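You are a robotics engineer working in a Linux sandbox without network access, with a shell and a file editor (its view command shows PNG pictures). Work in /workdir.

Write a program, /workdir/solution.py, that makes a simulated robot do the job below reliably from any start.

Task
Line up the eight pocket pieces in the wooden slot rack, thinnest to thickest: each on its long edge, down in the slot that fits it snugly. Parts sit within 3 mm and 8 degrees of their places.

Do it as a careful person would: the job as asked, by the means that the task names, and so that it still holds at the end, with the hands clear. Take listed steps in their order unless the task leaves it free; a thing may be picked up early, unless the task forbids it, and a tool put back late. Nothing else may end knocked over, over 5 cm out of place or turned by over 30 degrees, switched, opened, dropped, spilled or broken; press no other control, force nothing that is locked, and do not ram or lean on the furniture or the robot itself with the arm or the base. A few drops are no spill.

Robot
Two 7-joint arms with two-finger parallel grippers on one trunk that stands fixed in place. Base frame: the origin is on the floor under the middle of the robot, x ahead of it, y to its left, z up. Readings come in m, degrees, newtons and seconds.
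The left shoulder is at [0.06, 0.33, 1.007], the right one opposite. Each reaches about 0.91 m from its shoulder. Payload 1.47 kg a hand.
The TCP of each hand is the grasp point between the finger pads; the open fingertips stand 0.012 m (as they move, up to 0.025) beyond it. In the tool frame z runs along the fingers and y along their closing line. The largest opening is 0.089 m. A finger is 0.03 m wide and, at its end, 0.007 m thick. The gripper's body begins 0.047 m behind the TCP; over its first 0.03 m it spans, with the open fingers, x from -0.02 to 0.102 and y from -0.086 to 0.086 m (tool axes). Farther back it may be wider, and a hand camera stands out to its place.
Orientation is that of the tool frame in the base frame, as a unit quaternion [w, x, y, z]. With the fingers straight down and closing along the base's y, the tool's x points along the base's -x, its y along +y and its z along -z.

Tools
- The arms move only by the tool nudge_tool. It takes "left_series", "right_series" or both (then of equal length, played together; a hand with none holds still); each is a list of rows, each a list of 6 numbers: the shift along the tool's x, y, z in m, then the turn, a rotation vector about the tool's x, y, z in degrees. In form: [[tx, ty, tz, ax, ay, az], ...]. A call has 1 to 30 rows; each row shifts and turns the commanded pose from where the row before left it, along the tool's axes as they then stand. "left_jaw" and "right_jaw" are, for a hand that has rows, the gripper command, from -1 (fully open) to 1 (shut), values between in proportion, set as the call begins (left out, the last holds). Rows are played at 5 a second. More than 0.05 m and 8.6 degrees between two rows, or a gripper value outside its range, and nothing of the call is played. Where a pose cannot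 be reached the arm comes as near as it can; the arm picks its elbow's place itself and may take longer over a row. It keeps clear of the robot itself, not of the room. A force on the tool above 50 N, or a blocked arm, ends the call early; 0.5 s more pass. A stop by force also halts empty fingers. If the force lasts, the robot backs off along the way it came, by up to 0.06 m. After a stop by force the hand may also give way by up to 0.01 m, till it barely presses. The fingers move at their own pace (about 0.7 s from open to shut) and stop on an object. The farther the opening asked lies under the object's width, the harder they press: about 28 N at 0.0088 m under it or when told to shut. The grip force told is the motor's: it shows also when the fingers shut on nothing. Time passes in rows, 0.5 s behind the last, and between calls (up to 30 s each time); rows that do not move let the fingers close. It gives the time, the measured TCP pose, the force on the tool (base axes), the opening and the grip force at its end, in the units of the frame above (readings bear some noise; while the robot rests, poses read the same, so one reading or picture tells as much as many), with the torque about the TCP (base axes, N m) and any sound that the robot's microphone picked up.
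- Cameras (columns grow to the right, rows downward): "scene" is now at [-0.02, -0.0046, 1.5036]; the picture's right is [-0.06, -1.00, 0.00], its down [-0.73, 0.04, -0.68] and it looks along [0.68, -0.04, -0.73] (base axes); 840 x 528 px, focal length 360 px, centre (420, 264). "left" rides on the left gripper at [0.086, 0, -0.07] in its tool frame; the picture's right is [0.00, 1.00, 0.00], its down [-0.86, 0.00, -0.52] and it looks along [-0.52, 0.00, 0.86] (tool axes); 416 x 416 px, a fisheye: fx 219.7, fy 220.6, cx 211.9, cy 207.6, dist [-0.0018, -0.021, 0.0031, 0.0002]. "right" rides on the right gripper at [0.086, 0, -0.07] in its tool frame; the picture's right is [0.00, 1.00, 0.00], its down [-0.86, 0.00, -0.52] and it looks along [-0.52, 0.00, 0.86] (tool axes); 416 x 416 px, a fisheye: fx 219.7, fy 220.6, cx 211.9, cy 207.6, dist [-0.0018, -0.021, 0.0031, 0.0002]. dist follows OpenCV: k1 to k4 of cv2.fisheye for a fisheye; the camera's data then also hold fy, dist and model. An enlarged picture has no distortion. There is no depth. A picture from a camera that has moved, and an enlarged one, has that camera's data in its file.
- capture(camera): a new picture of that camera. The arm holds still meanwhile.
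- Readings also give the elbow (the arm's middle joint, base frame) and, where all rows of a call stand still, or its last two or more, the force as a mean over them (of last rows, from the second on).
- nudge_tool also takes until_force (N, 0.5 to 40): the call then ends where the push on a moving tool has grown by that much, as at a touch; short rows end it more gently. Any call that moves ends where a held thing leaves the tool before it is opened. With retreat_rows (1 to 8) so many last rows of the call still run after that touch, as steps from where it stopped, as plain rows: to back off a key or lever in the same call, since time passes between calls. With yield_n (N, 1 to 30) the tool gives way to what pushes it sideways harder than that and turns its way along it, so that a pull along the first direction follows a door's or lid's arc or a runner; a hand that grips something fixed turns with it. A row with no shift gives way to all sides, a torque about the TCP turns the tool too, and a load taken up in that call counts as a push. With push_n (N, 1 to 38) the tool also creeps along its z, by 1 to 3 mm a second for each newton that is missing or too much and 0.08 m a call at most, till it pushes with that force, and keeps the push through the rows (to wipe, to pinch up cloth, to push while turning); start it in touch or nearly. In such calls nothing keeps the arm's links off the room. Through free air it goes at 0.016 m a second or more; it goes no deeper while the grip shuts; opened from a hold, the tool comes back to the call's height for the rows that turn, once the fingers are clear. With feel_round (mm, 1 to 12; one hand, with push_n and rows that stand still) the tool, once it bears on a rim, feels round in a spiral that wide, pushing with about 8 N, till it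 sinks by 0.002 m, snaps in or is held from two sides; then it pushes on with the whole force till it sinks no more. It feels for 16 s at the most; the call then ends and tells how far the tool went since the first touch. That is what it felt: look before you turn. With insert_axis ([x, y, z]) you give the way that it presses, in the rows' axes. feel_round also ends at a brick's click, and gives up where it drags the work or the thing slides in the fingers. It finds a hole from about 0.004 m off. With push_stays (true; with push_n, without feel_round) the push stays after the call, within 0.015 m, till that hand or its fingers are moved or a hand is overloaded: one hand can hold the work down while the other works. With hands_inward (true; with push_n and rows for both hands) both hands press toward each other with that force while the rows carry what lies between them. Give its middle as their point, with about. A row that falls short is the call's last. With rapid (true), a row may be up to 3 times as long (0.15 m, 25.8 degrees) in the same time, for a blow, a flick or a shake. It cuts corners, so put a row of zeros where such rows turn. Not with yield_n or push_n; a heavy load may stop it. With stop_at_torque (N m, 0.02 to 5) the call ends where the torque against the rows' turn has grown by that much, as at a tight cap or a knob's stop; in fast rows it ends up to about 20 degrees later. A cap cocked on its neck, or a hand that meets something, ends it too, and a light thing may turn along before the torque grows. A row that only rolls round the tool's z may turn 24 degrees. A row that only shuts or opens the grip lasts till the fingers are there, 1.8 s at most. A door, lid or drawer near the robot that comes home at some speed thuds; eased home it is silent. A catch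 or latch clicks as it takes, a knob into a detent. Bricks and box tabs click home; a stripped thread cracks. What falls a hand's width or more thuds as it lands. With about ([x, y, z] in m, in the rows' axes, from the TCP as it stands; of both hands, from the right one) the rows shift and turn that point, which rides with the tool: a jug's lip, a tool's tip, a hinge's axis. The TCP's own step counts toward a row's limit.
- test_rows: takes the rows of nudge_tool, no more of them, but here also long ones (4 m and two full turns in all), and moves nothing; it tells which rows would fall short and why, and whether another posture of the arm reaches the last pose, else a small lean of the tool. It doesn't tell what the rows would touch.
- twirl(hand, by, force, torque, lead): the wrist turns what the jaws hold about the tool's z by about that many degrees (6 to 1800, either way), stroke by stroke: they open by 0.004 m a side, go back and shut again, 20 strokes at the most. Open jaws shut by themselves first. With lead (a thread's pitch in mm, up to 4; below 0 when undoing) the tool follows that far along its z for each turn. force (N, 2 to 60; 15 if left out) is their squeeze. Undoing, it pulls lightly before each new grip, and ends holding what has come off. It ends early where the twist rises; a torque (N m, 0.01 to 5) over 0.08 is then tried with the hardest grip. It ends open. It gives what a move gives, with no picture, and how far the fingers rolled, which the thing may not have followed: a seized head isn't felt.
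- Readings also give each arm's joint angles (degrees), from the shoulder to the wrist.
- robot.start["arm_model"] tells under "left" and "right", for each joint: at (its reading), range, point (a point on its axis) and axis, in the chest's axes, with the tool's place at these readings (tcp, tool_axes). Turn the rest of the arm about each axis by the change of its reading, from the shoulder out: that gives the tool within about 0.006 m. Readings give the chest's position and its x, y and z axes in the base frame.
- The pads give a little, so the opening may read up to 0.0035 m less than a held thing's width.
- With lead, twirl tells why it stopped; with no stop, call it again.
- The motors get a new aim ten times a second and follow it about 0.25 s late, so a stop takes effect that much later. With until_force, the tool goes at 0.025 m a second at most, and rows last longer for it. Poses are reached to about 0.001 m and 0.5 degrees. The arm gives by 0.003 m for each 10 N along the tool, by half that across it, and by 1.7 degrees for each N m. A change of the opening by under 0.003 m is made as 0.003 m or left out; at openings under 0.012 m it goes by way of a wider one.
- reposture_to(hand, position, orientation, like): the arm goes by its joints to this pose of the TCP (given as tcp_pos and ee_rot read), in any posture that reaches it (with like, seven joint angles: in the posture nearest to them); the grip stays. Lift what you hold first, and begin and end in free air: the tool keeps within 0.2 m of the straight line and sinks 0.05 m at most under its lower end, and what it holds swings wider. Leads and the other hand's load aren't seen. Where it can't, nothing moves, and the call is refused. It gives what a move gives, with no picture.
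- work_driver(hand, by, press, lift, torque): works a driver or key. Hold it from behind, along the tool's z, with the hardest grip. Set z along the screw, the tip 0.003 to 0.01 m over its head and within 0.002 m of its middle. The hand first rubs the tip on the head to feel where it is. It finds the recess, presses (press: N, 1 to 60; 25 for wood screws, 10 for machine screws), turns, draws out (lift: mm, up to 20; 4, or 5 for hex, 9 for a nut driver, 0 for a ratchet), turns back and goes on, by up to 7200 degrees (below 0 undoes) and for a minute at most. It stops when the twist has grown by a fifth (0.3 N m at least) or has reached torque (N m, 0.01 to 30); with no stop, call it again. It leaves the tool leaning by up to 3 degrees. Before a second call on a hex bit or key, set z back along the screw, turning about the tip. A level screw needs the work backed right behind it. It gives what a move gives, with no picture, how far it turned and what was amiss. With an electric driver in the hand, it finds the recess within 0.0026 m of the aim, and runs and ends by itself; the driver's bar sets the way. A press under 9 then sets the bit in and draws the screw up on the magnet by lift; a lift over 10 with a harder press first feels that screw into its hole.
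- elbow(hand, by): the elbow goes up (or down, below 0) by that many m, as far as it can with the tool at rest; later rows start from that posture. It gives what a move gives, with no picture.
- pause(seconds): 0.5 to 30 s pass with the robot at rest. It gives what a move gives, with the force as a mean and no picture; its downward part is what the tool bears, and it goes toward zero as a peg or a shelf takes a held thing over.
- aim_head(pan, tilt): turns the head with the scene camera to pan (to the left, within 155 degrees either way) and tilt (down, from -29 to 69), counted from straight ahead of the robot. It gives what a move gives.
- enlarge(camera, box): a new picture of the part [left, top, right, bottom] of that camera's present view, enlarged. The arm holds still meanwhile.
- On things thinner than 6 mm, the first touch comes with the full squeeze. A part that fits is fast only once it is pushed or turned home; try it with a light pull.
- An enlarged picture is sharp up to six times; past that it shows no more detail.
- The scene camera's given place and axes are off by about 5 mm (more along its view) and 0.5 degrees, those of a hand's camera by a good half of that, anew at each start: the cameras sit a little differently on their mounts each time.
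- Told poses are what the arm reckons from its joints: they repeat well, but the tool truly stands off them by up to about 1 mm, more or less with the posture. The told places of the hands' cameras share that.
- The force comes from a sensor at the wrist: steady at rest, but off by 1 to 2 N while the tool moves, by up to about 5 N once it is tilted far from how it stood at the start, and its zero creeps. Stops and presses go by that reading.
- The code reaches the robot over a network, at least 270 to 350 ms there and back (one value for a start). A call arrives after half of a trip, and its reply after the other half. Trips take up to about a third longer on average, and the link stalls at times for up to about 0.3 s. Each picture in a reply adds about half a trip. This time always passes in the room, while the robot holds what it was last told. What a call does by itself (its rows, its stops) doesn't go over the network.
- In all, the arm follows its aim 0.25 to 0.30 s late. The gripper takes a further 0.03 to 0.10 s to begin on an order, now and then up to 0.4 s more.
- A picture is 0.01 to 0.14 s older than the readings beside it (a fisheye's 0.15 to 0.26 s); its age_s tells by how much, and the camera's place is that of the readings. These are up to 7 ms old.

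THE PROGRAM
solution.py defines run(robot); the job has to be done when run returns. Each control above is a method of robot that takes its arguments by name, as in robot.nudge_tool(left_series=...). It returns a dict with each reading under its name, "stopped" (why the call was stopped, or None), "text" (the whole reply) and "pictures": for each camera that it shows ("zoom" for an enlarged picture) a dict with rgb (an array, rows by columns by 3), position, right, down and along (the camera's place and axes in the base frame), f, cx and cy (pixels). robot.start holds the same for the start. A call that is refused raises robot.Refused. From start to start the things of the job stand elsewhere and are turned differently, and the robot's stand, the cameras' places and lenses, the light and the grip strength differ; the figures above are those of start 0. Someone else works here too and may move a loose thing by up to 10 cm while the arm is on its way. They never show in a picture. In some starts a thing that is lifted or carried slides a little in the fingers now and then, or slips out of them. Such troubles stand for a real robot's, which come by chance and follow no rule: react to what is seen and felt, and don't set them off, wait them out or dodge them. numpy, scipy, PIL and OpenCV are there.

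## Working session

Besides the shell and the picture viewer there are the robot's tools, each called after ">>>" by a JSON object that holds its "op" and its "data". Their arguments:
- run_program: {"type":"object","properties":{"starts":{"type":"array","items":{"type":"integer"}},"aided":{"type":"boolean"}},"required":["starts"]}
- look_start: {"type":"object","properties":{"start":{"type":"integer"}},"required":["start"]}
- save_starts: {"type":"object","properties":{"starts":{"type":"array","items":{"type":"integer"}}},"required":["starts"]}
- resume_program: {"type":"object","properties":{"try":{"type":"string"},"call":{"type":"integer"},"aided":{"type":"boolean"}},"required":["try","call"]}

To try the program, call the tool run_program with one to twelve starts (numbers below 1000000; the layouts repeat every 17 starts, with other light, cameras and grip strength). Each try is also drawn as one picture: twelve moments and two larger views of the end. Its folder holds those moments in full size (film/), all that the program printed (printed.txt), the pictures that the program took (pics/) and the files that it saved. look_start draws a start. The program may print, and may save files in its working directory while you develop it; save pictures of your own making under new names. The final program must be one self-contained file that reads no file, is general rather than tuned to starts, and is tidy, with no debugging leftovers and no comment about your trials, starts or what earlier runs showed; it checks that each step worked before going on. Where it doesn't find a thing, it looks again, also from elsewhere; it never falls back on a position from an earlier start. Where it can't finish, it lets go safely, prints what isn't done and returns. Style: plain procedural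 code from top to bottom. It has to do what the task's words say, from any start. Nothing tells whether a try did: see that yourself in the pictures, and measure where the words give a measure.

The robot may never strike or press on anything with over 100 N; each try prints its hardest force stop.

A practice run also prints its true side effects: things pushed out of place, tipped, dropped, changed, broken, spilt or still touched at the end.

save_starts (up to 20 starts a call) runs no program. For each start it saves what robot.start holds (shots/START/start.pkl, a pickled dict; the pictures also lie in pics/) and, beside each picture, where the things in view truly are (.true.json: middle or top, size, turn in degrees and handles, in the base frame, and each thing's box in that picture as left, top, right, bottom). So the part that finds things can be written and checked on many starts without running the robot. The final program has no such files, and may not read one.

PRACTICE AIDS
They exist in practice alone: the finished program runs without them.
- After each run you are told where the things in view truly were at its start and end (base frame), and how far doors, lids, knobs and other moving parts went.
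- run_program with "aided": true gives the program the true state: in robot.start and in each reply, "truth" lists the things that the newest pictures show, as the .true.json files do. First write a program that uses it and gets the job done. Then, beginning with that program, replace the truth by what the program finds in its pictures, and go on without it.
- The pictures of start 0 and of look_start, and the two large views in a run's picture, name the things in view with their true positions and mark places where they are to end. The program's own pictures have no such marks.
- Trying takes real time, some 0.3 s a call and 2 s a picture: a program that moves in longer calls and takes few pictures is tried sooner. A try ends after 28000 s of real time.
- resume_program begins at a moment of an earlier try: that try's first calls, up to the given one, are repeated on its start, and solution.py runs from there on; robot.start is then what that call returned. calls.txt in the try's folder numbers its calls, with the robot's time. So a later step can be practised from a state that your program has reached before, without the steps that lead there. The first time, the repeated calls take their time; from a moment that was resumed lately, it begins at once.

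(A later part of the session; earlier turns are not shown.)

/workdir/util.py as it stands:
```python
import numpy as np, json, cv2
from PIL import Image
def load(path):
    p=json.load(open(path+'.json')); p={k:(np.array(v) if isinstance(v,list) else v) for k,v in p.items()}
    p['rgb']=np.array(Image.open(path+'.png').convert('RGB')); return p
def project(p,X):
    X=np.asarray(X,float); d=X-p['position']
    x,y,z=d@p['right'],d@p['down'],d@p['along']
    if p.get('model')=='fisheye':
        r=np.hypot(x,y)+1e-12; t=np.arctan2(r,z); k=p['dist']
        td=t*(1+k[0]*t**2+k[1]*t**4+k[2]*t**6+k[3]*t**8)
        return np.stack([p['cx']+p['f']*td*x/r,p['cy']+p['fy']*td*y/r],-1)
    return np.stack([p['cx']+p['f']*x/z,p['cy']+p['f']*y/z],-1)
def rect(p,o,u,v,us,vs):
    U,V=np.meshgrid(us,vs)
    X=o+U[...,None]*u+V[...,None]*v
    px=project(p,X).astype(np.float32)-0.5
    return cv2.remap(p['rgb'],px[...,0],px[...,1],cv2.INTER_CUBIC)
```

View /workdir/pics/m.png

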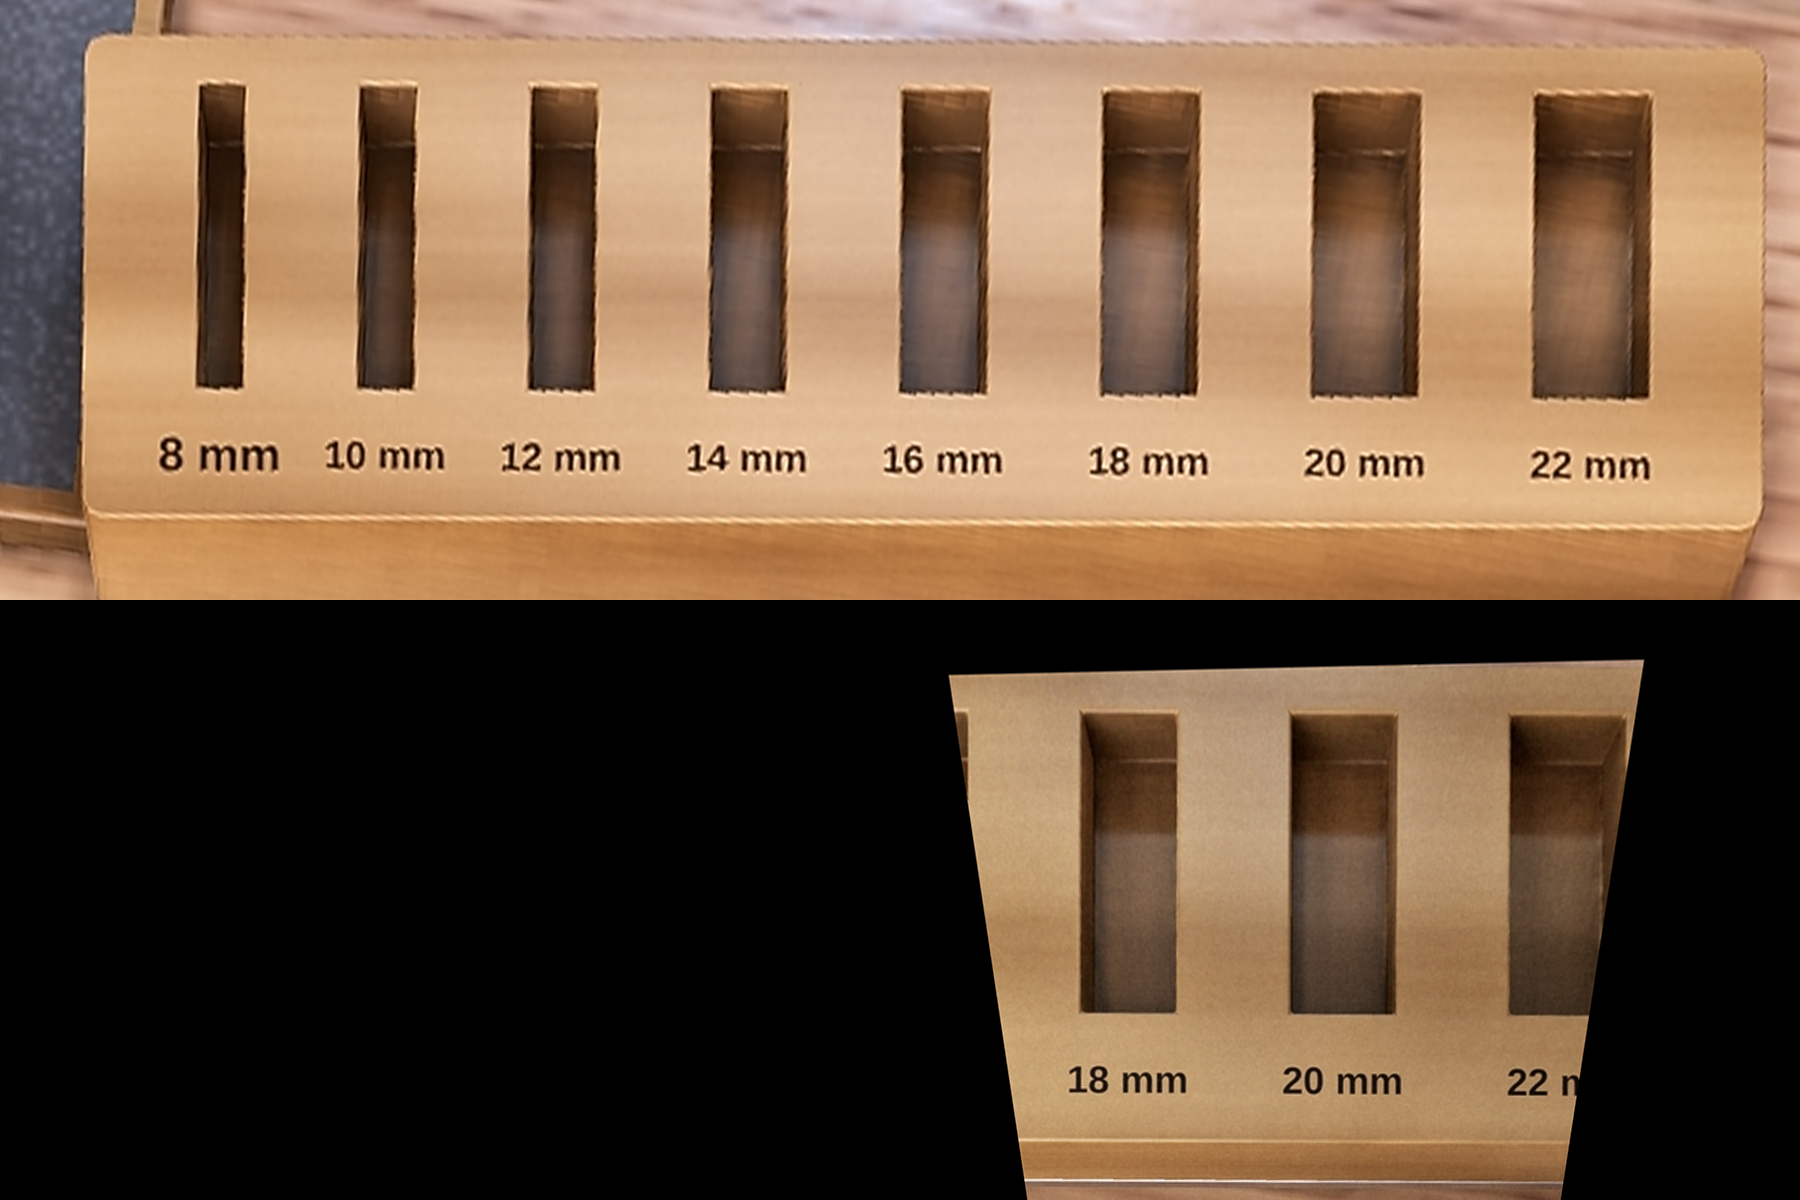

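```bash
cd /workdir; cat > kin.py <<'E'
import numpy as np, pickle, json
from scipy.spatial.transform import Rotation as Rot
from scipy.optimize import least_squares
def fk(m,q,chest=np.array([0,0,1.007])):
    R=np.eye(3); t=np.zeros(3); pts=[]
    for p,a,d in zip(m['point'],m['axis'],np.radians(np.array(q)-m['at'])):
        p=np.array(p); a=np.array(a)/np.linalg.norm(a)
        pts.append(R@p+t+chest)
        Q=Rot.from_rotvec(a*d).as_matrix()
        t=t+R@(p-Q@p); R=R@Q
    return R@np.array(m['tcp'])+t+chest, R@np.array(m['tool_axes']).T, np.array(pts)
def tool(yaw,lean):
    # fingers down, camera on the side of heading yaw, tip leaning that way
    return Rot.from_euler('ZY',[yaw,-lean],degrees=True).as_matrix()@np.diag([1.,-1,-1])
def ik(m,p,R,q0,w=0.0005):
    lo,hi=np.array(m['range']).T
    def f(q):
        a,B,_=fk(m,q); return np.r_[(a-p)*10,Rot.from_matrix(B@R.T).as_rotvec(),w*np.radians(q-q0)]
    r=least_squares(f,np.clip(q0,lo+4,hi-4),bounds=(lo+3,hi-3),max_nfev=60)
    return r.x,np.linalg.norm(r.fun[:6])
def truth(s):
    T={}
    for c in ['scene','left','right']:
        for t in json.load(open(f'/workdir/shots/{s}/pics/000_{c}.true.json'))['things']: T[t['name']]=t
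    return T
E
python3 - <<'E'
import sys; sys.path.insert(0,'/workdir')
from kin import *
np.set_printoptions(precision=1,suppress=True,linewidth=200)
d=pickle.load(open('/workdir/shots/0/start.pkl','rb')); M=d['arm_model']
names=['bottle opener','key finder','keyring light','pocket loupe','pocket compass','pill case','pocket tape measure','pocket level']
th=np.arange(8,24,2.); su=np.r_[0,np.cumsum((th[1:]+th[:-1])/2+24)]; su=su-(su[0]-4+su[-1]+11)/2
print(su)
for h in M:
    for q in [np.zeros(7),[0,0,0,90,0,90,0]]:
        p,R,pts=fk(M[h],q); print(h,q,(p*1000),R[:,0],R[:,2]); 
    print(pts*1000)
def wrist(h,p,R):
    sh=np.array([0.06,0.33 if h=='left' else -0.33,1.007]); z=R[:,2]
    w=p-0.247*z-sh; a=w@z; r=np.linalg.norm(w-a*z)
    return np.hypot(a,r-0.076)
for s in range(17):
    T=truth(s); r=T['slot rack']; a=np.radians(r['yaw']); u=np.array([np.cos(a),np.sin(a),0]); yaw=(r['yaw']+180)%180-90
    out=[]
    for L in (30,40,50):
        w=[]
        for i,n in enumerate(names):
            h='left' if T[n]['centre'][1]>r['centre'][1] else 'right'
            p=np.array(r['centre'])+u*su[i]/1000; p[2]=0.80; R=tool(yaw,L)
            w.append(wrist(h,p-0.02*R[:,2],R))
        out.append(round(float(max(w)),3))
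    w=[wrist('left' if T[n]['centre'][1]>r['centre'][1] else 'right',np.array(T[n]['centre'])+[0,0,0.02],tool((T[n]['yaw']+180)%180-90,50)) for n in names]
    print(s,yaw,out,round(min(w),3))
E
```

```text
[-140. -107.  -72.  -35.    4.   45.   88.  133.]
left [0. 0. 0. 0. 0. 0. 0.] [ -41.2  329.9 1889.2] [-1. -0. -0.] [-0.  0.  1.]
left [0, 0, 0, 90, 0, 90, 0] [ 531.1  330.  1130.8] [1. 0. 0.] [ 0. -0. -1.]
[[  60.   330.  1007. ]
 [  60.   330.  1007. ]
 [  60.   330.  1300. ]
 [ 112.5  330.  1300. ]
 [ 455.   330.  1377.5]
 [ 455.   330.  1377.5]
 [ 531.   330.  1280.6]]
right [0. 0. 0. 0. 0. 0. 0.] [ -41.  -330.  1889.2] [-1. -0.  0.] [ 0. -0.  1.]
right [0, 0, 0, 90, 0, 90, 0] [ 530.9 -330.  1130.7] [ 1. -0. -0.] [-0. -0. -1.]
[[  60.  -330.  1007. ]
 [  60.  -330.  1007. ]
 [  60.  -330.  1300. ]
 [ 112.5 -330.  1299.9]
 [ 455.  -330.  1377.5]
 [ 455.  -330.  1377.5]
 [ 530.9 -330.  1280.5]]
0 9.0 [0.603, 0.578, 0.561] 0.364
1 -13.0 [0.482, 0.46, 0.449] 0.226
2 19.0 [0.528, 0.517, 0.51] 0.222
3 -3.0 [0.639, 0.621, 0.608] 0.242
4 -3.0 [0.628, 0.607, 0.592] 0.282
5 -6.0 [0.655, 0.634, 0.619] 0.359
6 1.0 [0.651, 0.629, 0.614] 0.271
7 17.0 [0.567, 0.553, 0.544] 0.288
8 27.0 [0.693, 0.683, 0.676] 0.323
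9 -13.0 [0.554, 0.537, 0.526] 0.27
10 12.0 [0.607, 0.593, 0.584] 0.227
11 4.0 [0.578, 0.559, 0.546] 0.274
12 4.0 [0.556, 0.535, 0.521] 0.271
13 -10.0 [0.642, 0.621, 0.605] 0.364
14 -3.0 [0.644, 0.626, 0.612] 0.281
15 4.0 [0.664, 0.64, 0.622] 0.357
16 -16.0 [0.599, 0.572, 0.554] 0.363
```

```bash
cd /workdir; cat > solution.py <<'E'
import numpy as np, pickle, cv2
from scipy.spatial.transform import Rotation as Rot

NAMES=['bottle opener','key finder','keyring light','pocket loupe','pocket compass','pill case','pocket tape measure','pocket level']
SU=np.array([-140,-107,-72,-35,4,45,88,133])/1000
def pose(st, hand):
    q = st[hand + "_ee_rot"]
    return np.array(st[hand + "_tcp_pos"], float), Rot.from_quat([q[1], q[2], q[3], q[0]]).as_matrix()
def tool(yaw,lean):
    return Rot.from_euler('ZY',[yaw,-lean],degrees=True).as_matrix()@np.diag([1.,-1,-1])
def rows_to(p0, R0, p1, R1, step=0.04, turn=8.0):
    rv = Rot.from_matrix(R0.T @ R1).as_rotvec()
    n = int(max(1, np.ceil(np.linalg.norm(p1 - p0) / step), np.ceil(np.degrees(np.linalg.norm(rv)) / turn)))
    rows, R = [], R0
    for i in range(n):
        rows.append([*(R.T @ (p1 - p0) / n), *np.degrees(rv / n)])
        R = R @ Rot.from_rotvec(rv / n).as_matrix()
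    return [[float(v) for v in r] for r in rows]
def run(robot):
    np.set_printoptions(precision=4,suppress=True,linewidth=200)
    st = robot.start
    T = {t["name"]: t for t in st["truth"]}
    log=[]
    def show(hand,tag):
        extra=[l for l in st['text'].split('\n') if not l.startswith(('left_','right_','chest','head','clock')) and 'allow a turn' not in l]
        print(tag,st['clock'],st[hand+'_tcp_pos'],st[hand+'_ee_rot'],'F',st[hand+'_contact_force'],'gap',st[hand+'_finger_gap'],st[hand+'_grip_force'],st[hand+'_joint angles'],st['stopped'],extra)
    def go(hand, p, R, step=0.04, **k):
        nonlocal st
        rows = rows_to(*pose(st, hand), np.array(p), R, step)
        st = robot.nudge_tool(**{hand + "_series": rows}, **k)
        p1,R1=pose(st,hand)
        show(hand,f'go err {1000*(p1-p)} {np.degrees(Rot.from_matrix(R1@R.T).as_rotvec())}')
    def jaw(hand,v,n=1):
        nonlocal st
        st = robot.nudge_tool(**{hand + "_series": [[0]*6]*n, hand+'_jaw':v}); show(hand,f'jaw {v}')
    def pic(tag,hand,box=None):
        z = robot.enlarge(camera=hand, box=box) if box else robot.capture(camera=hand)
        p=z['pictures']['zoom' if box else hand]
        log.append(dict(tag=tag,hand=hand,pic=p,st={k:v for k,v in st.items() if k not in('pictures','arm_model')},truth=z.get('truth')))
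        for t in z.get('truth',[]): T[t['name']]=t
        print('pic',len(log)-1,tag,[k for k in z])
    for hand,sg in (('left',1),('right',-1)):
        x,y,z,w=Rot.from_matrix(tool(35*sg,30)).as_quat()
        st=robot.reposture_to(hand=hand,position=[0.38,0.60*sg,1.0],orientation=[w,x,y,z],like=[-40,-15,0,110,0,60,0]); show(hand,'park')
    pic('scene','scene'); pic('scene2','scene',[220,130,620,380])
    for hand,sg in (('left',1),('right',-1)):
        first=True
        for i,n in enumerate(NAMES):
            t=T[n]
            if (t['centre'][1]>T['slot rack']['centre'][1])!=(sg>0): continue
            R=tool((t['yaw']+180)%180-90,31); top=np.array(t['centre']); top[2]=t['foot_top_z'][1]
            cam=R@np.array([0.086,0,-0.07])
            go(hand,top+[0,0,0.16]-cam,R)
            pic('over '+n,hand,[142,138,282,278])
            if first: pic('wide',hand)
            first=False
        t=T[NAMES[3] if sg>0 else NAMES[0]]; i=3 if sg>0 else 0
        R=tool((t['yaw']+180)%180-90,31); top=np.array(t['centre']); top[2]=t['foot_top_z'][1]
        g=top-[0,0,0.004]-0.025*R[:,2]
        go(hand,g+[0,0,0.04],R,**{hand+'_jaw':0.2})
        pic('pre',hand,[112,138,312,338])
        go(hand,g,R,step=0.01)
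        go(hand,g,R)
        pic('around',hand,[112,138,312,338])
        jaw(hand,1); jaw(hand,1,3)
        pic('held',hand,[112,138,312,338])
        go(hand,g+[0,0,0.05],R,step=0.02)
        pic('lifted',hand,[112,138,312,338])
        r=T['slot rack']; a=np.radians(r['yaw']); u=np.array([np.cos(a),np.sin(a),0]); R2=tool((r['yaw']+180)%180-90,31)
        s=np.array(r['centre'])+u*SU[i]; f=R2[:,0]*[1,1,0]; f/=np.linalg.norm(f)
        s[2]=0.79+0.03+t['size'][2]-0.004
        go(hand,s-0.025*R2[:,2]-0.06*f,R2)
        go(hand,s-0.025*R2[:,2]-0.06*f,R2)
        pic('hover',hand); pic('hoverz',hand,[132,88,292,248])
        go(hand,g+[0,0,0.05],R)
        go(hand,g+[0,0,0.005],R)
        go(hand,g-[0,0,0.005],R,step=0.002,until_force=3)
        jaw(hand,0.2)
        go(hand,g+[0,0,0.07],R,step=0.02)
        jaw(hand,1); pic('shut',hand,[112,138,312,338]); jaw(hand,-1); pic('open',hand,[92,118,332,358])
        go(hand,[0.38,0.60*sg,1.0],tool(35*sg,30))
    pickle.dump(log,open('log.pkl','wb'))
E
```

```text
(no output)
```

>>> {"op": "run_program", "data": {"starts": [12], "aided": true}}

```text
start 12: the program ran to its end; ended at 99 s after 70 calls; force stops 0; side effects: none; picture: runs/004_start12/film.png
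truly, at the start (base frame, m): slot rack middle [0.609, 0.01, 0.775], turned -86.0 degrees; bottle opener middle [0.548, -0.333, 0.781], turned -82.0 degrees; key finder middle [0.643, 0.377, 0.783], turned -99.0 degrees; keyring light middle [0.637, -0.242, 0.781], turned 82.0 degrees; pocket loupe middle [0.549, 0.292, 0.783], turned -83.0 degrees; pocket compass middle [0.553, 0.382, 0.784], turned 91.0 degrees; pill case middle [0.638, -0.332, 0.782], turned -99.0 degrees; pocket tape measure middle [0.547, -0.243, 0.785], turned -87.0 degrees; pocket level middle [0.639, 0.287, 0.781], turned -97.0 degrees; line-up parts board middle [0.593, -0.287, 0.764], turned -90.0 degrees; line-up parts board middle [0.596, 0.335, 0.764], turned -93.0 degrees
truly, at the end (base frame, m): slot rack middle [0.609, 0.01, 0.775], turned -86.0 degrees; bottle opener middle [0.549, -0.333, 0.781], turned -82.0 degrees; key finder middle [0.643, 0.377, 0.783], turned -99.0 degrees; keyring light middle [0.637, -0.242, 0.781], turned 82.0 degrees; pocket loupe middle [0.548, 0.292, 0.783], turned -83.0 degrees; pocket compass middle [0.553, 0.382, 0.784], turned 91.0 degrees; pill case middle [0.638, -0.332, 0.782], turned -99.0 degrees; pocket tape measure middle [0.547, -0.243, 0.785], turned -87.0 degrees; pocket level middle [0.639, 0.287, 0.781], turned -97.0 degrees; line-up parts board middle [0.596, 0.335, 0.764], turned -93.0 degrees; line-up parts board middle [0.593, -0.287, 0.764], turned -90.0 degrees
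truly, parts that move: tare key slides from 0 (shut) to 2 (open) mm: -0 at the start, -0 to -0 on the way, -0 at the end; scale power key slides from 0 (shut) to 2 (open) mm: -0 at the start, -0 to -0 on the way, -0 at the end; lifting lever turns from 0 (shut) to 38 (open) degrees: -0 at the start, -0 to -0 on the way, -0 at the end; carabiner gate turns from 0 (shut) to 32 (open) degrees: -0 at the start, -0 to -0 on the way, -0 at the end; fob light button slides from 0 (shut) to 2 (open) mm: -0 at the start, -0 to -0 on the way, -0 at the end; orange pen thumb slider slides from 0 (shut) to 8 (open) mm: 0 at the start, 0 to 0 on the way, 0 at the end
.8643] [-0.011, 0.963, 0.036, 0.267] F [0.2, 0.4, -0.3] gap 0.008 27.7 [102.2, 57.4, -65.6, 98.2, 45.3, 35.5, 22.7] None []
go err [-0.3357  0.3246 -0.5292] [ 0.124   0.0114 -0.1591] 81.1 [0.5262, 0.1449, 0.8629] [-0.01, 0.963, 0.032, 0.267] F [0.1, 0.1, -0.5] gap 0.008 27.9 [102.2, 57.9, -65.6, 97.7, 45.2, 35.8, 23.5] None []
pic 24 hover ['stopped', 'text', 'taken', 'truth', 'pictures']
pic 25 hoverz ['stopped', 'text', '2.21 times; it has an f, cx and cy of its own', 'truth', 'pictures']
go err [-1.6494  0.492   1.6708] [-0.1398 -0.0642 -0.1832] 85.5 [0.5336, -0.3343, 0.8631] [-0.017, 0.961, 0.066, 0.267] F [0.2, 0.3, -0.7] gap 0.008 27.6 [78.6, 1.3, -72.3, 147.3, 52.8, 2.2, -53.5] None []
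go err [ 0.4506 -0.208  -0.4292] [-0.0777  0.1922 -0.0459] 87.0 [0.5357, -0.335, 0.816] [-0.018, 0.962, 0.067, 0.265] F [0.1, 0.3, -0.5] gap 0.008 28.7 [56.3, 15.8, -49.2, 139.3, 96.5, 10.1, -90.3] None []
go err [ 0.4506 -0.208   4.9708] [-0.07    0.0821 -0.048 ] 88.8 [0.5357, -0.335, 0.8114] [-0.018, 0.962, 0.067, 0.266] F [0.1, 0.4, 0.0] gap 0.008 28.2 [55.9, 17.0, -48.9, 138.9, 99.0, 10.8, -92.4] stopped in row 5 (right hand): the force on the tool changed by as much as was asked; the commanded pose now lies on the row's line, as far along as the tool got ["stopped in row 5 (right hand): the force on the tool changed by as much as was asked; the commanded pose now lies on the row's line, as far along as the tool got"]
jaw 0.2 90.2 [0.5357, -0.335, 0.8115] [-0.018, 0.962, 0.066, 0.266] F [0.1, 0.4, -0.2] gap 0.036 0.0 [55.9, 17.0, -48.9, 138.9, 99.0, 10.8, -92.3] None []
go err [-0.5494  0.692  -0.9292] [-0.2446 -0.3237  0.261 ] 92.0 [0.5347, -0.3341, 0.8805] [-0.017, 0.96, 0.07, 0.269] F [0.1, 0.4, -0.1] gap 0.036 0.0 [46.6, -4.8, -45.5, 150.6, 18.6, 1.8, -26.4] None []
jaw 1 93.5 [0.5345, -0.3341, 0.8806] [-0.018, 0.96, 0.07, 0.269] F [0.2, 0.4, -0.3] gap 0.0 22.6 [46.8, -4.8, -45.7, 150.7, 18.8, 1.8, -26.8] None []
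pic 26 shut ['stopped', 'text', '1.66 times; it has an f, cx and cy of its own', 'truth', 'pictures']
jaw -1 95.6 [0.5345, -0.3341, 0.8807] [-0.018, 0.96, 0.07, 0.269] F [0.3, 0.4, -0.3] gap 0.0888 0.1 [46.8, -4.8, -45.7, 150.7, 18.8, 1.8, -26.8] None []
pic 27 open ['stopped', 'text', '1.24 times; it has an f, cx and cy of its own', 'truth', 'pictures']
go err [-0.4 -0.9 -0.1] [ 0.1709  0.1839 -0.0241] 98.8 [0.3796, -0.6009, 0.9999] [0.077, 0.922, -0.291, 0.245] F [0.3, 0.3, -0.5] gap 0.0888 0.1 [-15.3, -33.2, -25.8, 150.5, -20.9, 31.5, 9.2] None []
```

```bash
cd /workdir; ls runs/004_start12; grep -v "^pic" runs/004_start12/printed.txt | cut -c1-215 | sed 's/None \[\]//' | head -36; cat > mont.py <<'E'
import sys,pickle
from PIL import Image,ImageDraw
def mont(ims,out,cols=4,size=416,tags=None):
    rows=(len(ims)+cols-1)//cols
    W=Image.new('RGB',(cols*size,rows*size))
    for i,im in enumerate(ims):
        im=Image.fromarray(im) if not isinstance(im,Image.Image) else im
        k=size/max(im.size); im=im.resize((int(im.size[0]*k),int(im.size[1]*k)),Image.LANCZOS)
        if tags: ImageDraw.Draw(im).text((4,4),str(tags[i]),fill=(255,255,0))
        W.paste(im,((i%cols)*size,(i//cols)*size))
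    W.save(out)
E
python3 -c "
from mont import *
L=pickle.load(open('runs/004_start12/log.pkl','rb'))
I=[i for i,l in enumerate(L) if l['tag'].startswith('over')]
mont([L[i]['pic']['rgb'] for i in I],'pics/m.png',tags=[L[i]['tag'] for i in I])
I=[i for i,l in enumerate(L) if not l['tag'].startswith(('over','scene','wide'))]
mont([L[i]['pic']['rgb'] for i in I],'pics/m2.png',tags=[L[i]['tag'] for i in I])
"
```

```text
calls.txt
film
film.png
log.pkl
pics
printed.txt
solution.py
park 3.3 [0.3798, 0.6002, 0.9997] [-0.077, 0.922, 0.291, 0.245] F [0.1, 0.2, 0.2] gap 0.0888 0.1 [-75.8, -35.7, 33.1, 149.1, 39.2, 37.0, -34.6] 
park 7.7 [0.38, -0.6006, 1.0005] [0.079, 0.921, -0.29, 0.249] F [0.2, -0.2, -0.3] gap 0.0888 0.0 [-0.9, -38.6, -38.9, 149.6, -37.3, 35.6, 21.2] 
go err [0.9    2.3081 1.495 ] [-0.1158 -0.4082  0.2887] 12.2 [0.6067, 0.3852, 0.8552] [0.021, 0.96, -0.073, 0.27] F [-0.4, 0.0, 0.0] gap 0.0888 0.0 [-45.4, 15.9, 38.4, 135.9, 3.9, 1.6, -23.2] 
go err [-0.217   0.2901  0.395 ] [ 0.2058  0.0996 -0.0395] 15.4 [0.5114, 0.2877, 0.8541] [-0.018, 0.962, 0.058, 0.266] F [-0.3, 0.5, 0.1] gap 0.0888 0.0 [10.2, -1.2, -11.9, 148.9, -65.4, 3.4, 69.7] 
go err [ 0.258  -1.5427 -1.305 ] [0.0247 0.0378 0.1957] 18.6 [0.5156, 0.3798, 0.8554] [-0.003, 0.964, 0.01, 0.267] F [-0.3, 0.2, -0.2] gap 0.0888 0.1 [60.9, -3.5, -65.8, 154.8, 12.0, -4.3, -16.7] 
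go err [-0.217  -0.7901  0.695 ] [-0.0835  0.0921 -0.4013] 21.2 [0.6014, 0.2908, 0.8514] [0.018, 0.962, -0.062, 0.266] F [-0.3, 0.0, -0.1] gap 0.0888 0.1 [158.1, -13.6, -158.5, 136.7, -26.7, 0.0, 17.2] 
go err [0.08   0.0692 0.3708] [ 0.2125 -0.0107 -0.0414] 23.1 [0.5363, 0.2905, 0.8558] [-0.018, 0.962, 0.058, 0.267] F [-0.1, 0.1, 0.1] gap 0.0356 0.0 [174.8, -2.4, -176.6, 145.0, -60.9, 3.3, 65.1] 
go err [-0.12    0.2692 -0.8292] [-0.2708 -0.0402  0.4178] 25.5 [0.5361, 0.2907, 0.8146] [-0.015, 0.962, 0.063, 0.267] F [-0.5, 0.0, 0.0] gap 0.0356 0.0 [166.9, -11.0, -170.1, 138.4, -93.9, 3.4, 96.5] 
go err [-0.32    0.1692  0.4708] [-0.2283 -0.0376 -0.1636] 26.6 [0.5359, 0.2906, 0.8159] [-0.014, 0.962, 0.058, 0.267] F [-0.3, 0.2, -0.1] gap 0.0356 0.0 [166.8, -10.8, -170.1, 138.6, -93.3, 3.1, 95.3] 
jaw 1 28.4 [0.5361, 0.29, 0.816] [-0.018, 0.962, 0.057, 0.267] F [-0.3, 0.5, 0.3] gap 0.014 27.9 [166.9, -10.7, -169.9, 138.7, -92.7, 3.8, 94.9] 
jaw 1 29.9 [0.5361, 0.29, 0.8159] [-0.018, 0.962, 0.058, 0.267] F [-0.2, 0.2, 0.6] gap 0.014 28.1 [166.9, -10.7, -169.9, 138.7, -92.6, 3.7, 94.8] 
go err [ 0.28    0.2692 -0.2292] [-0.0452  0.0842  0.0096] 31.9 [0.5365, 0.2907, 0.8652] [-0.016, 0.962, 0.059, 0.266] F [-0.5, -0.3, -0.2] gap 0.014 28.0 [155.8, -0.6, -156.6, 146.2, -52.2, 4.1, 57.3] 
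go err [-0.9601  0.1688  1.2708] [-0.2377 -0.0013 -0.1405] 34.6 [0.5329, 0.04, 0.8687] [-0.007, 0.963, 0.033, 0.267] F [-0.3, -0.1, -0.5] gap 0.014 28.0 [159.5, -24.1, -120.5, 123.4, -72.8, 39.9, 93.6] 
go err [ 0.2399 -0.7312 -0.1292] [ 0.1546  0.0124 -0.2694] 35.9 [0.5341, 0.0391, 0.8673] [-0.01, 0.963, 0.031, 0.267] F [-0.3, 0.1, -0.2] gap 0.014 27.1 [158.9, -25.6, -119.2, 122.9, -74.0, 41.5, 93.8] 
go err [-1.22    0.7692 -0.4292] [-0.069  -0.0279  0.1179] 39.2 [0.535, 0.2912, 0.865] [-0.016, 0.962, 0.06, 0.267] F [-0.3, -0.3, -0.8] gap 0.014 28.5 [112.9, -1.0, -114.0, 146.1, -55.3, 4.6, 60.0] 
go err [ 0.98    0.1692 -0.4292] [-0.0996 -0.0297  0.2281] 40.6 [0.5372, 0.2906, 0.82] [-0.016, 0.962, 0.061, 0.267] F [-0.6, -0.2, 0.0] gap 0.014 27.6 [125.4, -15.9, -126.7, 139.4, -93.9, 13.2, 91.4] 
go err [-0.32   -0.1308  5.5708] [-0.091  -0.1706  0.2331] 42.4 [0.5359, 0.2903, 0.816] [-0.016, 0.961, 0.061, 0.268] F [0.0, 0.2, 0.5] gap 0.014 27.6 [125.4, -16.8, -126.7, 139.3, -96.1, 13.8, 93.2] stopped in row 
jaw 0.2 43.7 [0.5359, 0.2903, 0.816] [-0.016, 0.962, 0.06, 0.267] F [-0.3, 0.1, 0.3] gap 0.036 0.1 [125.4, -16.8, -126.7, 139.3, -96.0, 13.8, 93.2] 
go err [-0.02   -0.1308 -0.5292] [ 0.0532 -0.0204 -0.3229] 45.5 [0.5362, 0.2903, 0.8849] [-0.016, 0.962, 0.056, 0.267] F [-0.5, 0.7, 0.2] gap 0.036 0.1 [131.9, 6.0, -128.0, 149.5, -18.3, 4.0, 29.6] 
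jaw 1 46.8 [0.5363, 0.2902, 0.8852] [-0.016, 0.962, 0.056, 0.267] F [0.0, 0.4, 0.1] gap 0.0 22.2 [131.8, 6.0, -127.9, 149.5, -18.4, 3.9, 29.8] 
jaw -1 48.9 [0.5363, 0.2902, 0.8852] [-0.016, 0.962, 0.056, 0.267] F [0.0, 0.2, 0.1] gap 0.0888 0.0 [131.8, 6.0, -127.9, 149.5, -18.4, 3.9, 29.8] 
go err [-1.1  0.3  0.6] [-0.0232  0.0834  0.0767] 52.5 [0.3789, 0.6003, 1.0006] [-0.078, 0.921, 0.291, 0.246] F [-0.2, 0.0, -0.2] gap 0.0888 0.0 [114.4, 33.1, -156.1, 150.1, 30.2, 33.7, -28.2] 
go err [0.1972 0.6418 0.495 ] [ 0.2474 -0.1477  0.1572] 55.4 [0.5109, -0.3376, 0.8502] [-0.021, 0.961, 0.068, 0.268] F [-0.1, 0.0, 0.1] gap 0.0888 0.0 [76.0, -7.4, -81.6, 156.3, -9.1, -5.5, -6.3] 
go err [-0.7028  0.1582 -1.305 ] [-0.2832  0.2175  0.0644] 59.3 [0.599, -0.2366, 0.8494] [0.021, 0.962, -0.066, 0.265] F [0.2, 0.3, -0.1] gap 0.0888 0.0 [80.8, 35.4, -64.5, 129.4, 65.2, 14.8, -24.6] 
go err [0.2    0.7081 0.295 ] [ 0.2438 -0.2151 -0.0954] 61.3 [0.601, -0.3254, 0.853] [0.019, 0.96, -0.077, 0.268] F [0.5, 0.3, -0.3] gap 0.0888 0.2 [68.8, 29.3, -61.8, 130.8, 71.7, 13.2, -41.6] 
go err [-0.5879 -1.1288 -0.805 ] [-0.2969  0.1403 -0.2279] 63.7 [0.5088, -0.2461, 0.8569] [-0.004, 0.964, 0.024, 0.266] F [0.3, 0.2, -0.3] gap 0.0888 0.0 [107.5, 14.4, -84.5, 148.9, 63.8, 2.3, -39.4] 
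go err [ 1.0506 -0.108   0.6708] [ 0.1296 -0.0453  0.1288] 65.8 [0.5363, -0.3349, 0.8521] [-0.02, 0.961, 0.068, 0.267] F [0.2, -0.1, -0.2] gap 0.036 0.0 [66.5, 7.0, -59.5, 143.5, 73.1, 6.0, -70.7] 
go err [ 0.4506 -0.008  -0.0292] [ 0.0194 -0.053   0.0982] 68.2 [0.5357, -0.3348, 0.8114] [-0.019, 0.961, 0.068, 0.267] F [0.2, 0.1, -0.1] gap 0.036 0.0 [59.0, 18.1, -52.4, 139.0, 99.9, 12.4, -92.8] 
go err [ 0.2506 -0.008  -0.0292] [ 0.0194 -0.053   0.0982] 69.2 [0.5355, -0.3348, 0.8114] [-0.019, 0.961, 0.068, 0.267] F [0.1, 0.3, 0.0] gap 0.036 0.0 [59.0, 18.0, -52.4, 139.1, 99.8, 12.4, -92.7] 
jaw 1 71.2 [0.5344, -0.3348, 0.8114] [-0.019, 0.961, 0.068, 0.267] F [0.2, 0.1, 0.0] gap 0.008 28.0 [59.1, 17.8, -52.4, 139.2, 99.9, 12.2, -92.9] 
jaw 1 72.7 [0.5344, -0.3348, 0.8114] [-0.019, 0.961, 0.068, 0.267] F [0.1, 0.2, 0.0] gap 0.008 27.2 [59.1, 17.8, -52.4, 139.2, 99.9, 12.2, -92.9] 
go err [ 0.2506  1.192  -0.9292] [-0.0089  0.0864 -0.2683] 74.7 [0.5355, -0.3336, 0.8605] [-0.018, 0.962, 0.065, 0.266] F [0.3, 0.5, -0.6] gap 0.008 27.8 [68.5, 3.0, -61.7, 146.0, 58.6, 3.1, -58.0] 
go err [ 0.0643 -1.1754  0.8708] [0.1119 0.0109 0.313 ] 79.2 [0.5266, 0.1434, 0.8643] [-0.011, 0.963, 0.036, 0.267] F [0.2, 0.4, -0.3] gap 0.008 27.7 [102.2, 57.4, -65.6, 98.2, 45.3, 35.5, 22.7] 
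go err [-0.3357  0.3246 -0.5292] [ 0.124   0.0114 -0.1591] 81.1 [0.5262, 0.1449, 0.8629] [-0.01, 0.963, 0.032, 0.267] F [0.1, 0.1, -0.5] gap 0.008 27.9 [102.2, 57.9, -65.6, 97.7, 45.2, 35.8, 23.5] 
go err [-1.6494  0.492   1.6708] [-0.1398 -0.0642 -0.1832] 85.5 [0.5336, -0.3343, 0.8631] [-0.017, 0.961, 0.066, 0.267] F [0.2, 0.3, -0.7] gap 0.008 27.6 [78.6, 1.3, -72.3, 147.3, 52.8, 2.2, -53.5] 
go err [ 0.4506 -0.208  -0.4292] [-0.0777  0.1922 -0.0459] 87.0 [0.5357, -0.335, 0.816] [-0.018, 0.962, 0.067, 0.265] F [0.1, 0.3, -0.5] gap 0.008 28.7 [56.3, 15.8, -49.2, 139.3, 96.5, 10.1, -90.3] 
```

View /workdir/pics/m.png

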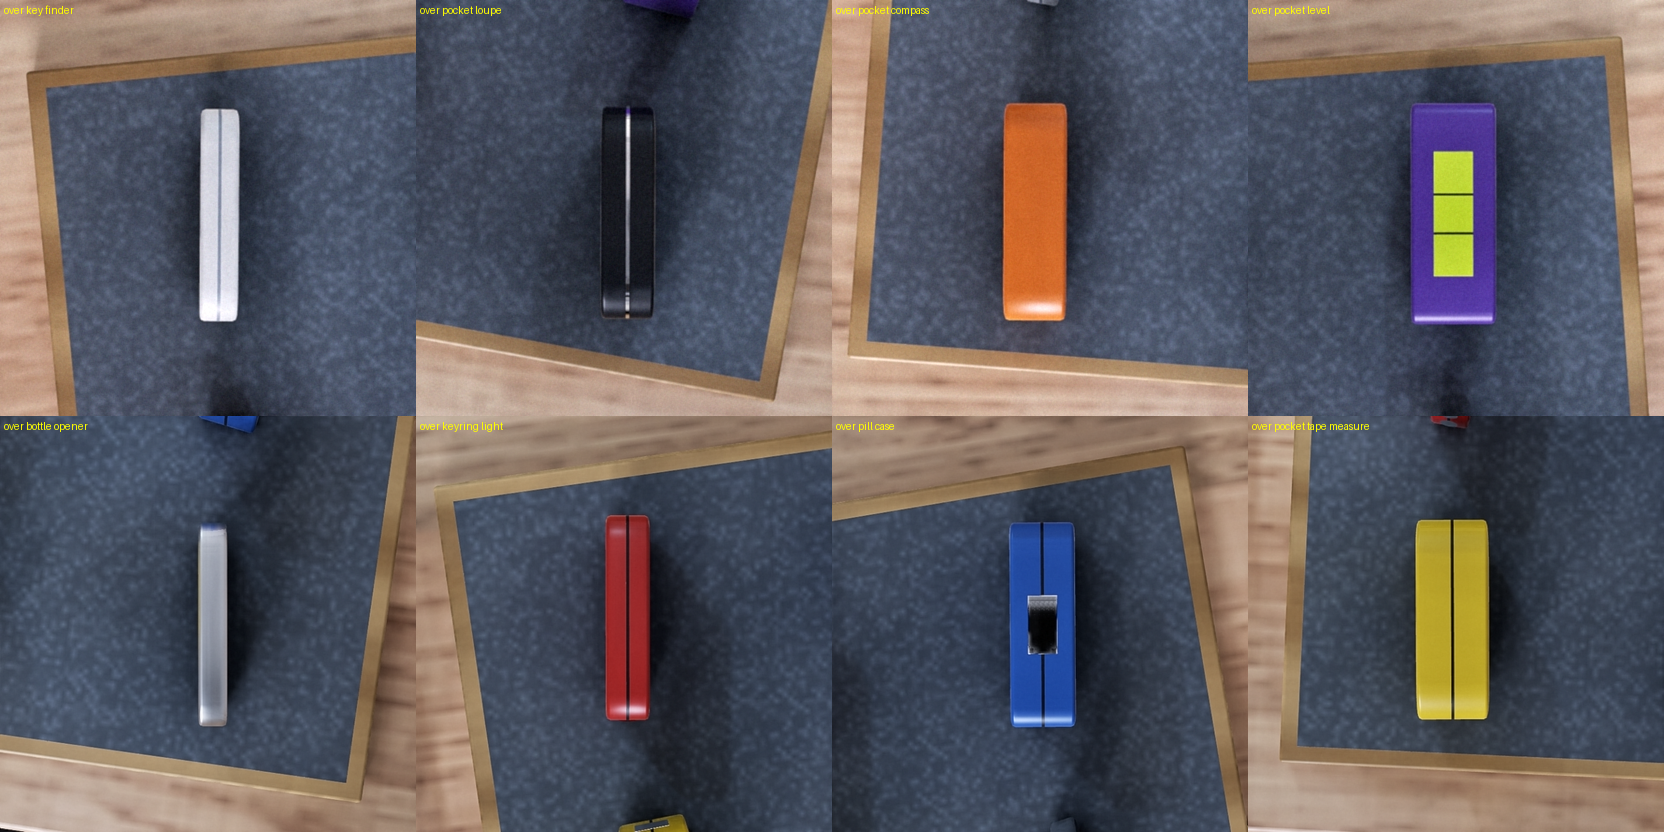

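View /workdir/pics/m2.png

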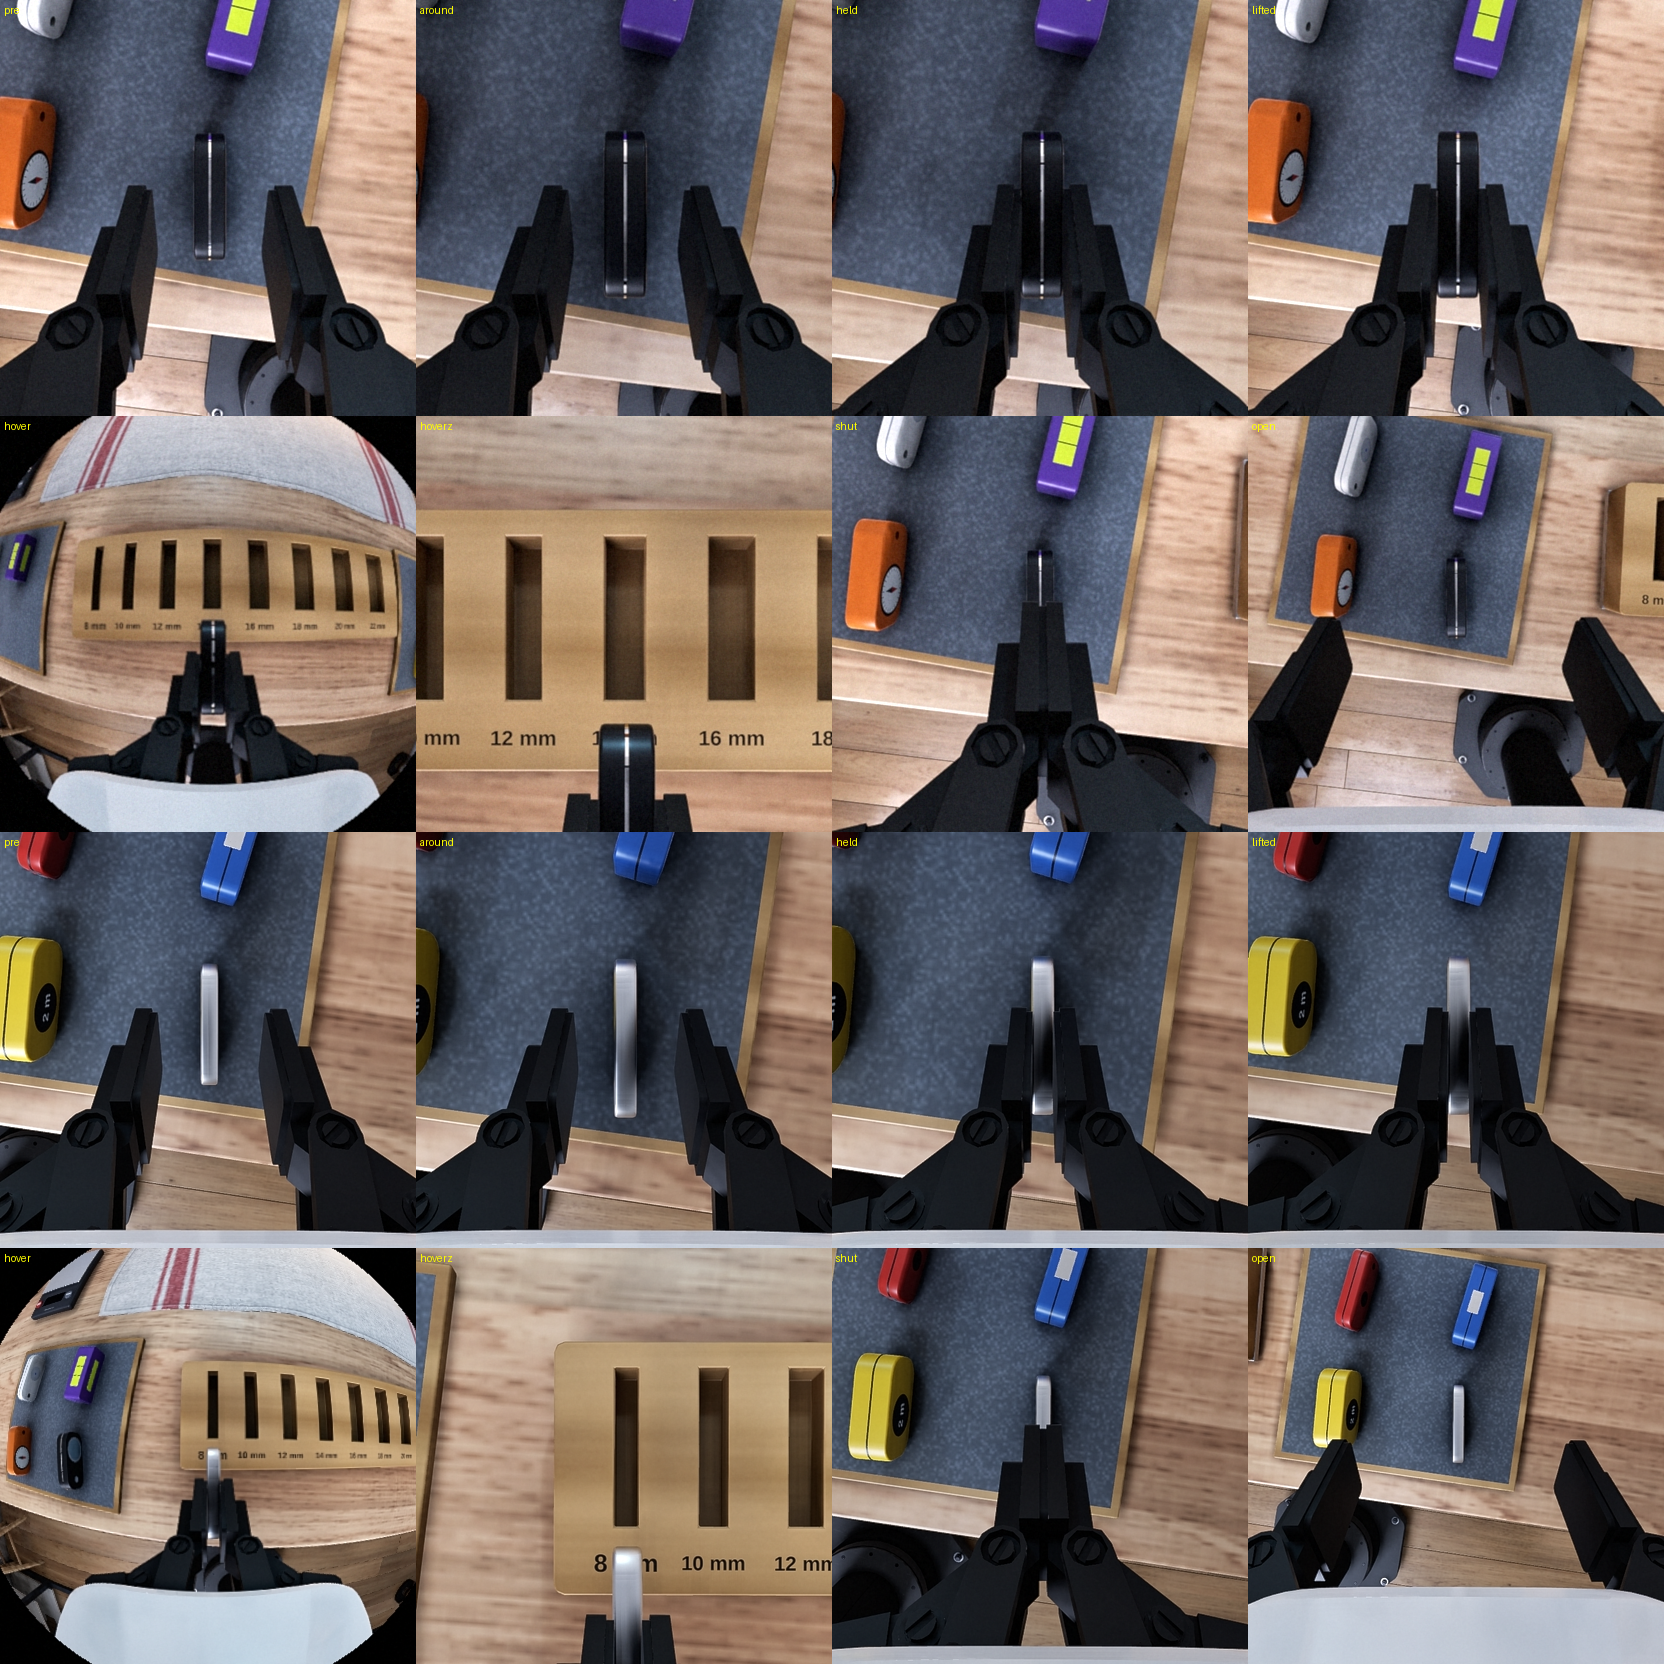

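```bash
cd /workdir; python3 - <<'E'
import sys; sys.path.insert(0,'/workdir')
from util import *; from mont import *
from scipy.spatial.transform import Rotation as Rot
np.set_printoptions(precision=4,suppress=True,linewidth=200)
def pose(st, hand):
    q = st[hand + "_ee_rot"]
    return np.array(st[hand + "_tcp_pos"], float), Rot.from_quat([q[1], q[2], q[3], q[0]]).as_matrix()
for s in range(0,17,2):
    d=pickle.load(open(f'shots/{s}/start.pkl','rb'))
    for h in ['left']:
        p,R=pose(d,h); c=d['pictures'][h]
        print(s,h,R.T@(c['position']-p),R.T@c['along'],R.T@c['right'],c['f'],c['fy'],c['cx'],c['cy'],c['dist'],d['pictures']['scene']['f'],d['pictures']['scene']['position'])
L=pickle.load(open('runs/004_start12/log.pkl','rb'))
ims=[]
for l in L:
    if l['tag'] in('hoverz','shut','open','pre'):
        p,R=pose(l['st'],l['hand']); c=l['pic']
        print(l['tag'],R.T@(c['position']-p),R.T@c['along'],R.T@c['right'],c['f'],c['cx'],c['cy'])
        im=rect(c,p+R@[0.015,0,0],R[:,1],R[:,2],np.arange(-0.06,0.06,0.00015),np.arange(0.035,-0.02,-0.00015))
        im=(255*(im/255)**0.5).astype(np.uint8)
        for z in (0.02,0.01,0): im[int((0.035-z)/0.00015),::4]=(255,0,0)
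        im[::4,400]=(255,0,0)
        ims.append(im)
Image.fromarray(np.hstack([np.vstack(ims[:4]),np.vstack(ims[4:])])).save('pics/m.png')
E
```

```text
0 left [ 0.0854  0.0001 -0.0696] [-0.5175 -0.0002  0.8557] [0.0011 1.     0.001 ] 219.7 220.6 211.9 207.6 [-0.0018 -0.021   0.0031  0.0002] 359.6 [-0.02   -0.0046  1.5036]
2 left [ 0.0865 -0.0007 -0.0695] [-0.5178 -0.0004  0.8556] [0.0006 1.     0.0008] 219.7 220.6 211.9 207.6 [-0.0018 -0.021   0.0031  0.0002] 391.3 [-0.0253  0.0074  1.4964]
4 left [ 0.0856  0.0002 -0.0698] [-0.5171 -0.0018  0.8559] [-0.0014  1.      0.0011] 219.7 220.6 211.9 207.6 [-0.0018 -0.021   0.0031  0.0002] 420.1 [-0.0219  0.0075  1.5012]
6 left [ 0.0864 -0.0007 -0.0699] [-0.518  -0.0021  0.8553] [-0.0007  1.      0.0021] 219.7 220.6 211.9 207.6 [-0.0018 -0.021   0.0031  0.0002] 328.4 [-0.0227  0.0094  1.5003]
8 left [ 0.0861 -0.0005 -0.07  ] [-0.5183 -0.0002  0.8552] [0.     1.     0.0003] 219.7 220.6 211.9 207.6 [-0.0018 -0.021   0.0031  0.0002] 377.1 [-0.0275  0.0012  1.4932]
10 left [ 0.0858  0.0005 -0.0701] [-0.5163  0.0008  0.8565] [ 0.0008  1.     -0.0004] 219.7 220.6 211.9 207.6 [-0.0018 -0.021   0.0031  0.0002] 338.9 [-0.0243 -0.0047  1.4974]
12 left [ 0.0862 -0.0007 -0.0695] [-0.5174  0.      0.8557] [0.0005 1.     0.0002] 219.7 220.6 211.9 207.6 [-0.0018 -0.021   0.0031  0.0002] 430.1 [-0.0227  0.0028  1.4995]
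14 left [ 0.0855  0.0005 -0.0701] [-0.5172  0.001   0.8558] [ 0.0017  1.     -0.0002] 219.7 220.6 211.9 207.6 [-0.0018 -0.021   0.0031  0.0002] 352.5 [-0.0217  0.0084  1.5015]
16 left [ 0.0867 -0.0004 -0.0697] [-0.518  -0.0006  0.8554] [-0.0016  1.     -0.0003] 219.7 220.6 211.9 207.6 [-0.0018 -0.021   0.0031  0.0002] 322.8 [-0.0188 -0.0065  1.5057]
pre [ 0.0861  0.0002 -0.0697] [-0.517   0.0009  0.856 ] [ 0.0001  1.     -0.0009] 365.0 207.6 137.2
hoverz [ 0.0862  0.0001 -0.07  ] [-0.5162 -0.0015  0.8565] [0.0009 1.     0.0021] 484.9 207.5 315.7
shut [ 0.0859  0.0004 -0.0702] [-0.5164  0.0014  0.8563] [ 0.0013  1.     -0.0008] 365.0 207.6 137.2
open [ 0.0859  0.0004 -0.0702] [-0.5164  0.0014  0.8563] [ 0.0013  1.     -0.0008] 272.3 207.6 144.2
pre [ 0.0861 -0.0005 -0.0698] [-0.5165  0.0015  0.8563] [ 0.0015  1.     -0.0009] 365.0 207.6 137.2
hoverz [ 0.0854  0.0003 -0.0698] [-0.5163  0.0001  0.8564] [-0.0006  1.     -0.0004] 484.9 207.5 315.7
shut [ 0.0856  0.     -0.0697] [-0.5171 -0.0005  0.8559] [0.001  1.     0.0011] 365.0 207.6 137.2
open [ 0.0855  0.     -0.0696] [-0.5171 -0.0005  0.8559] [0.001  1.     0.0011] 272.3 207.6 144.2
```

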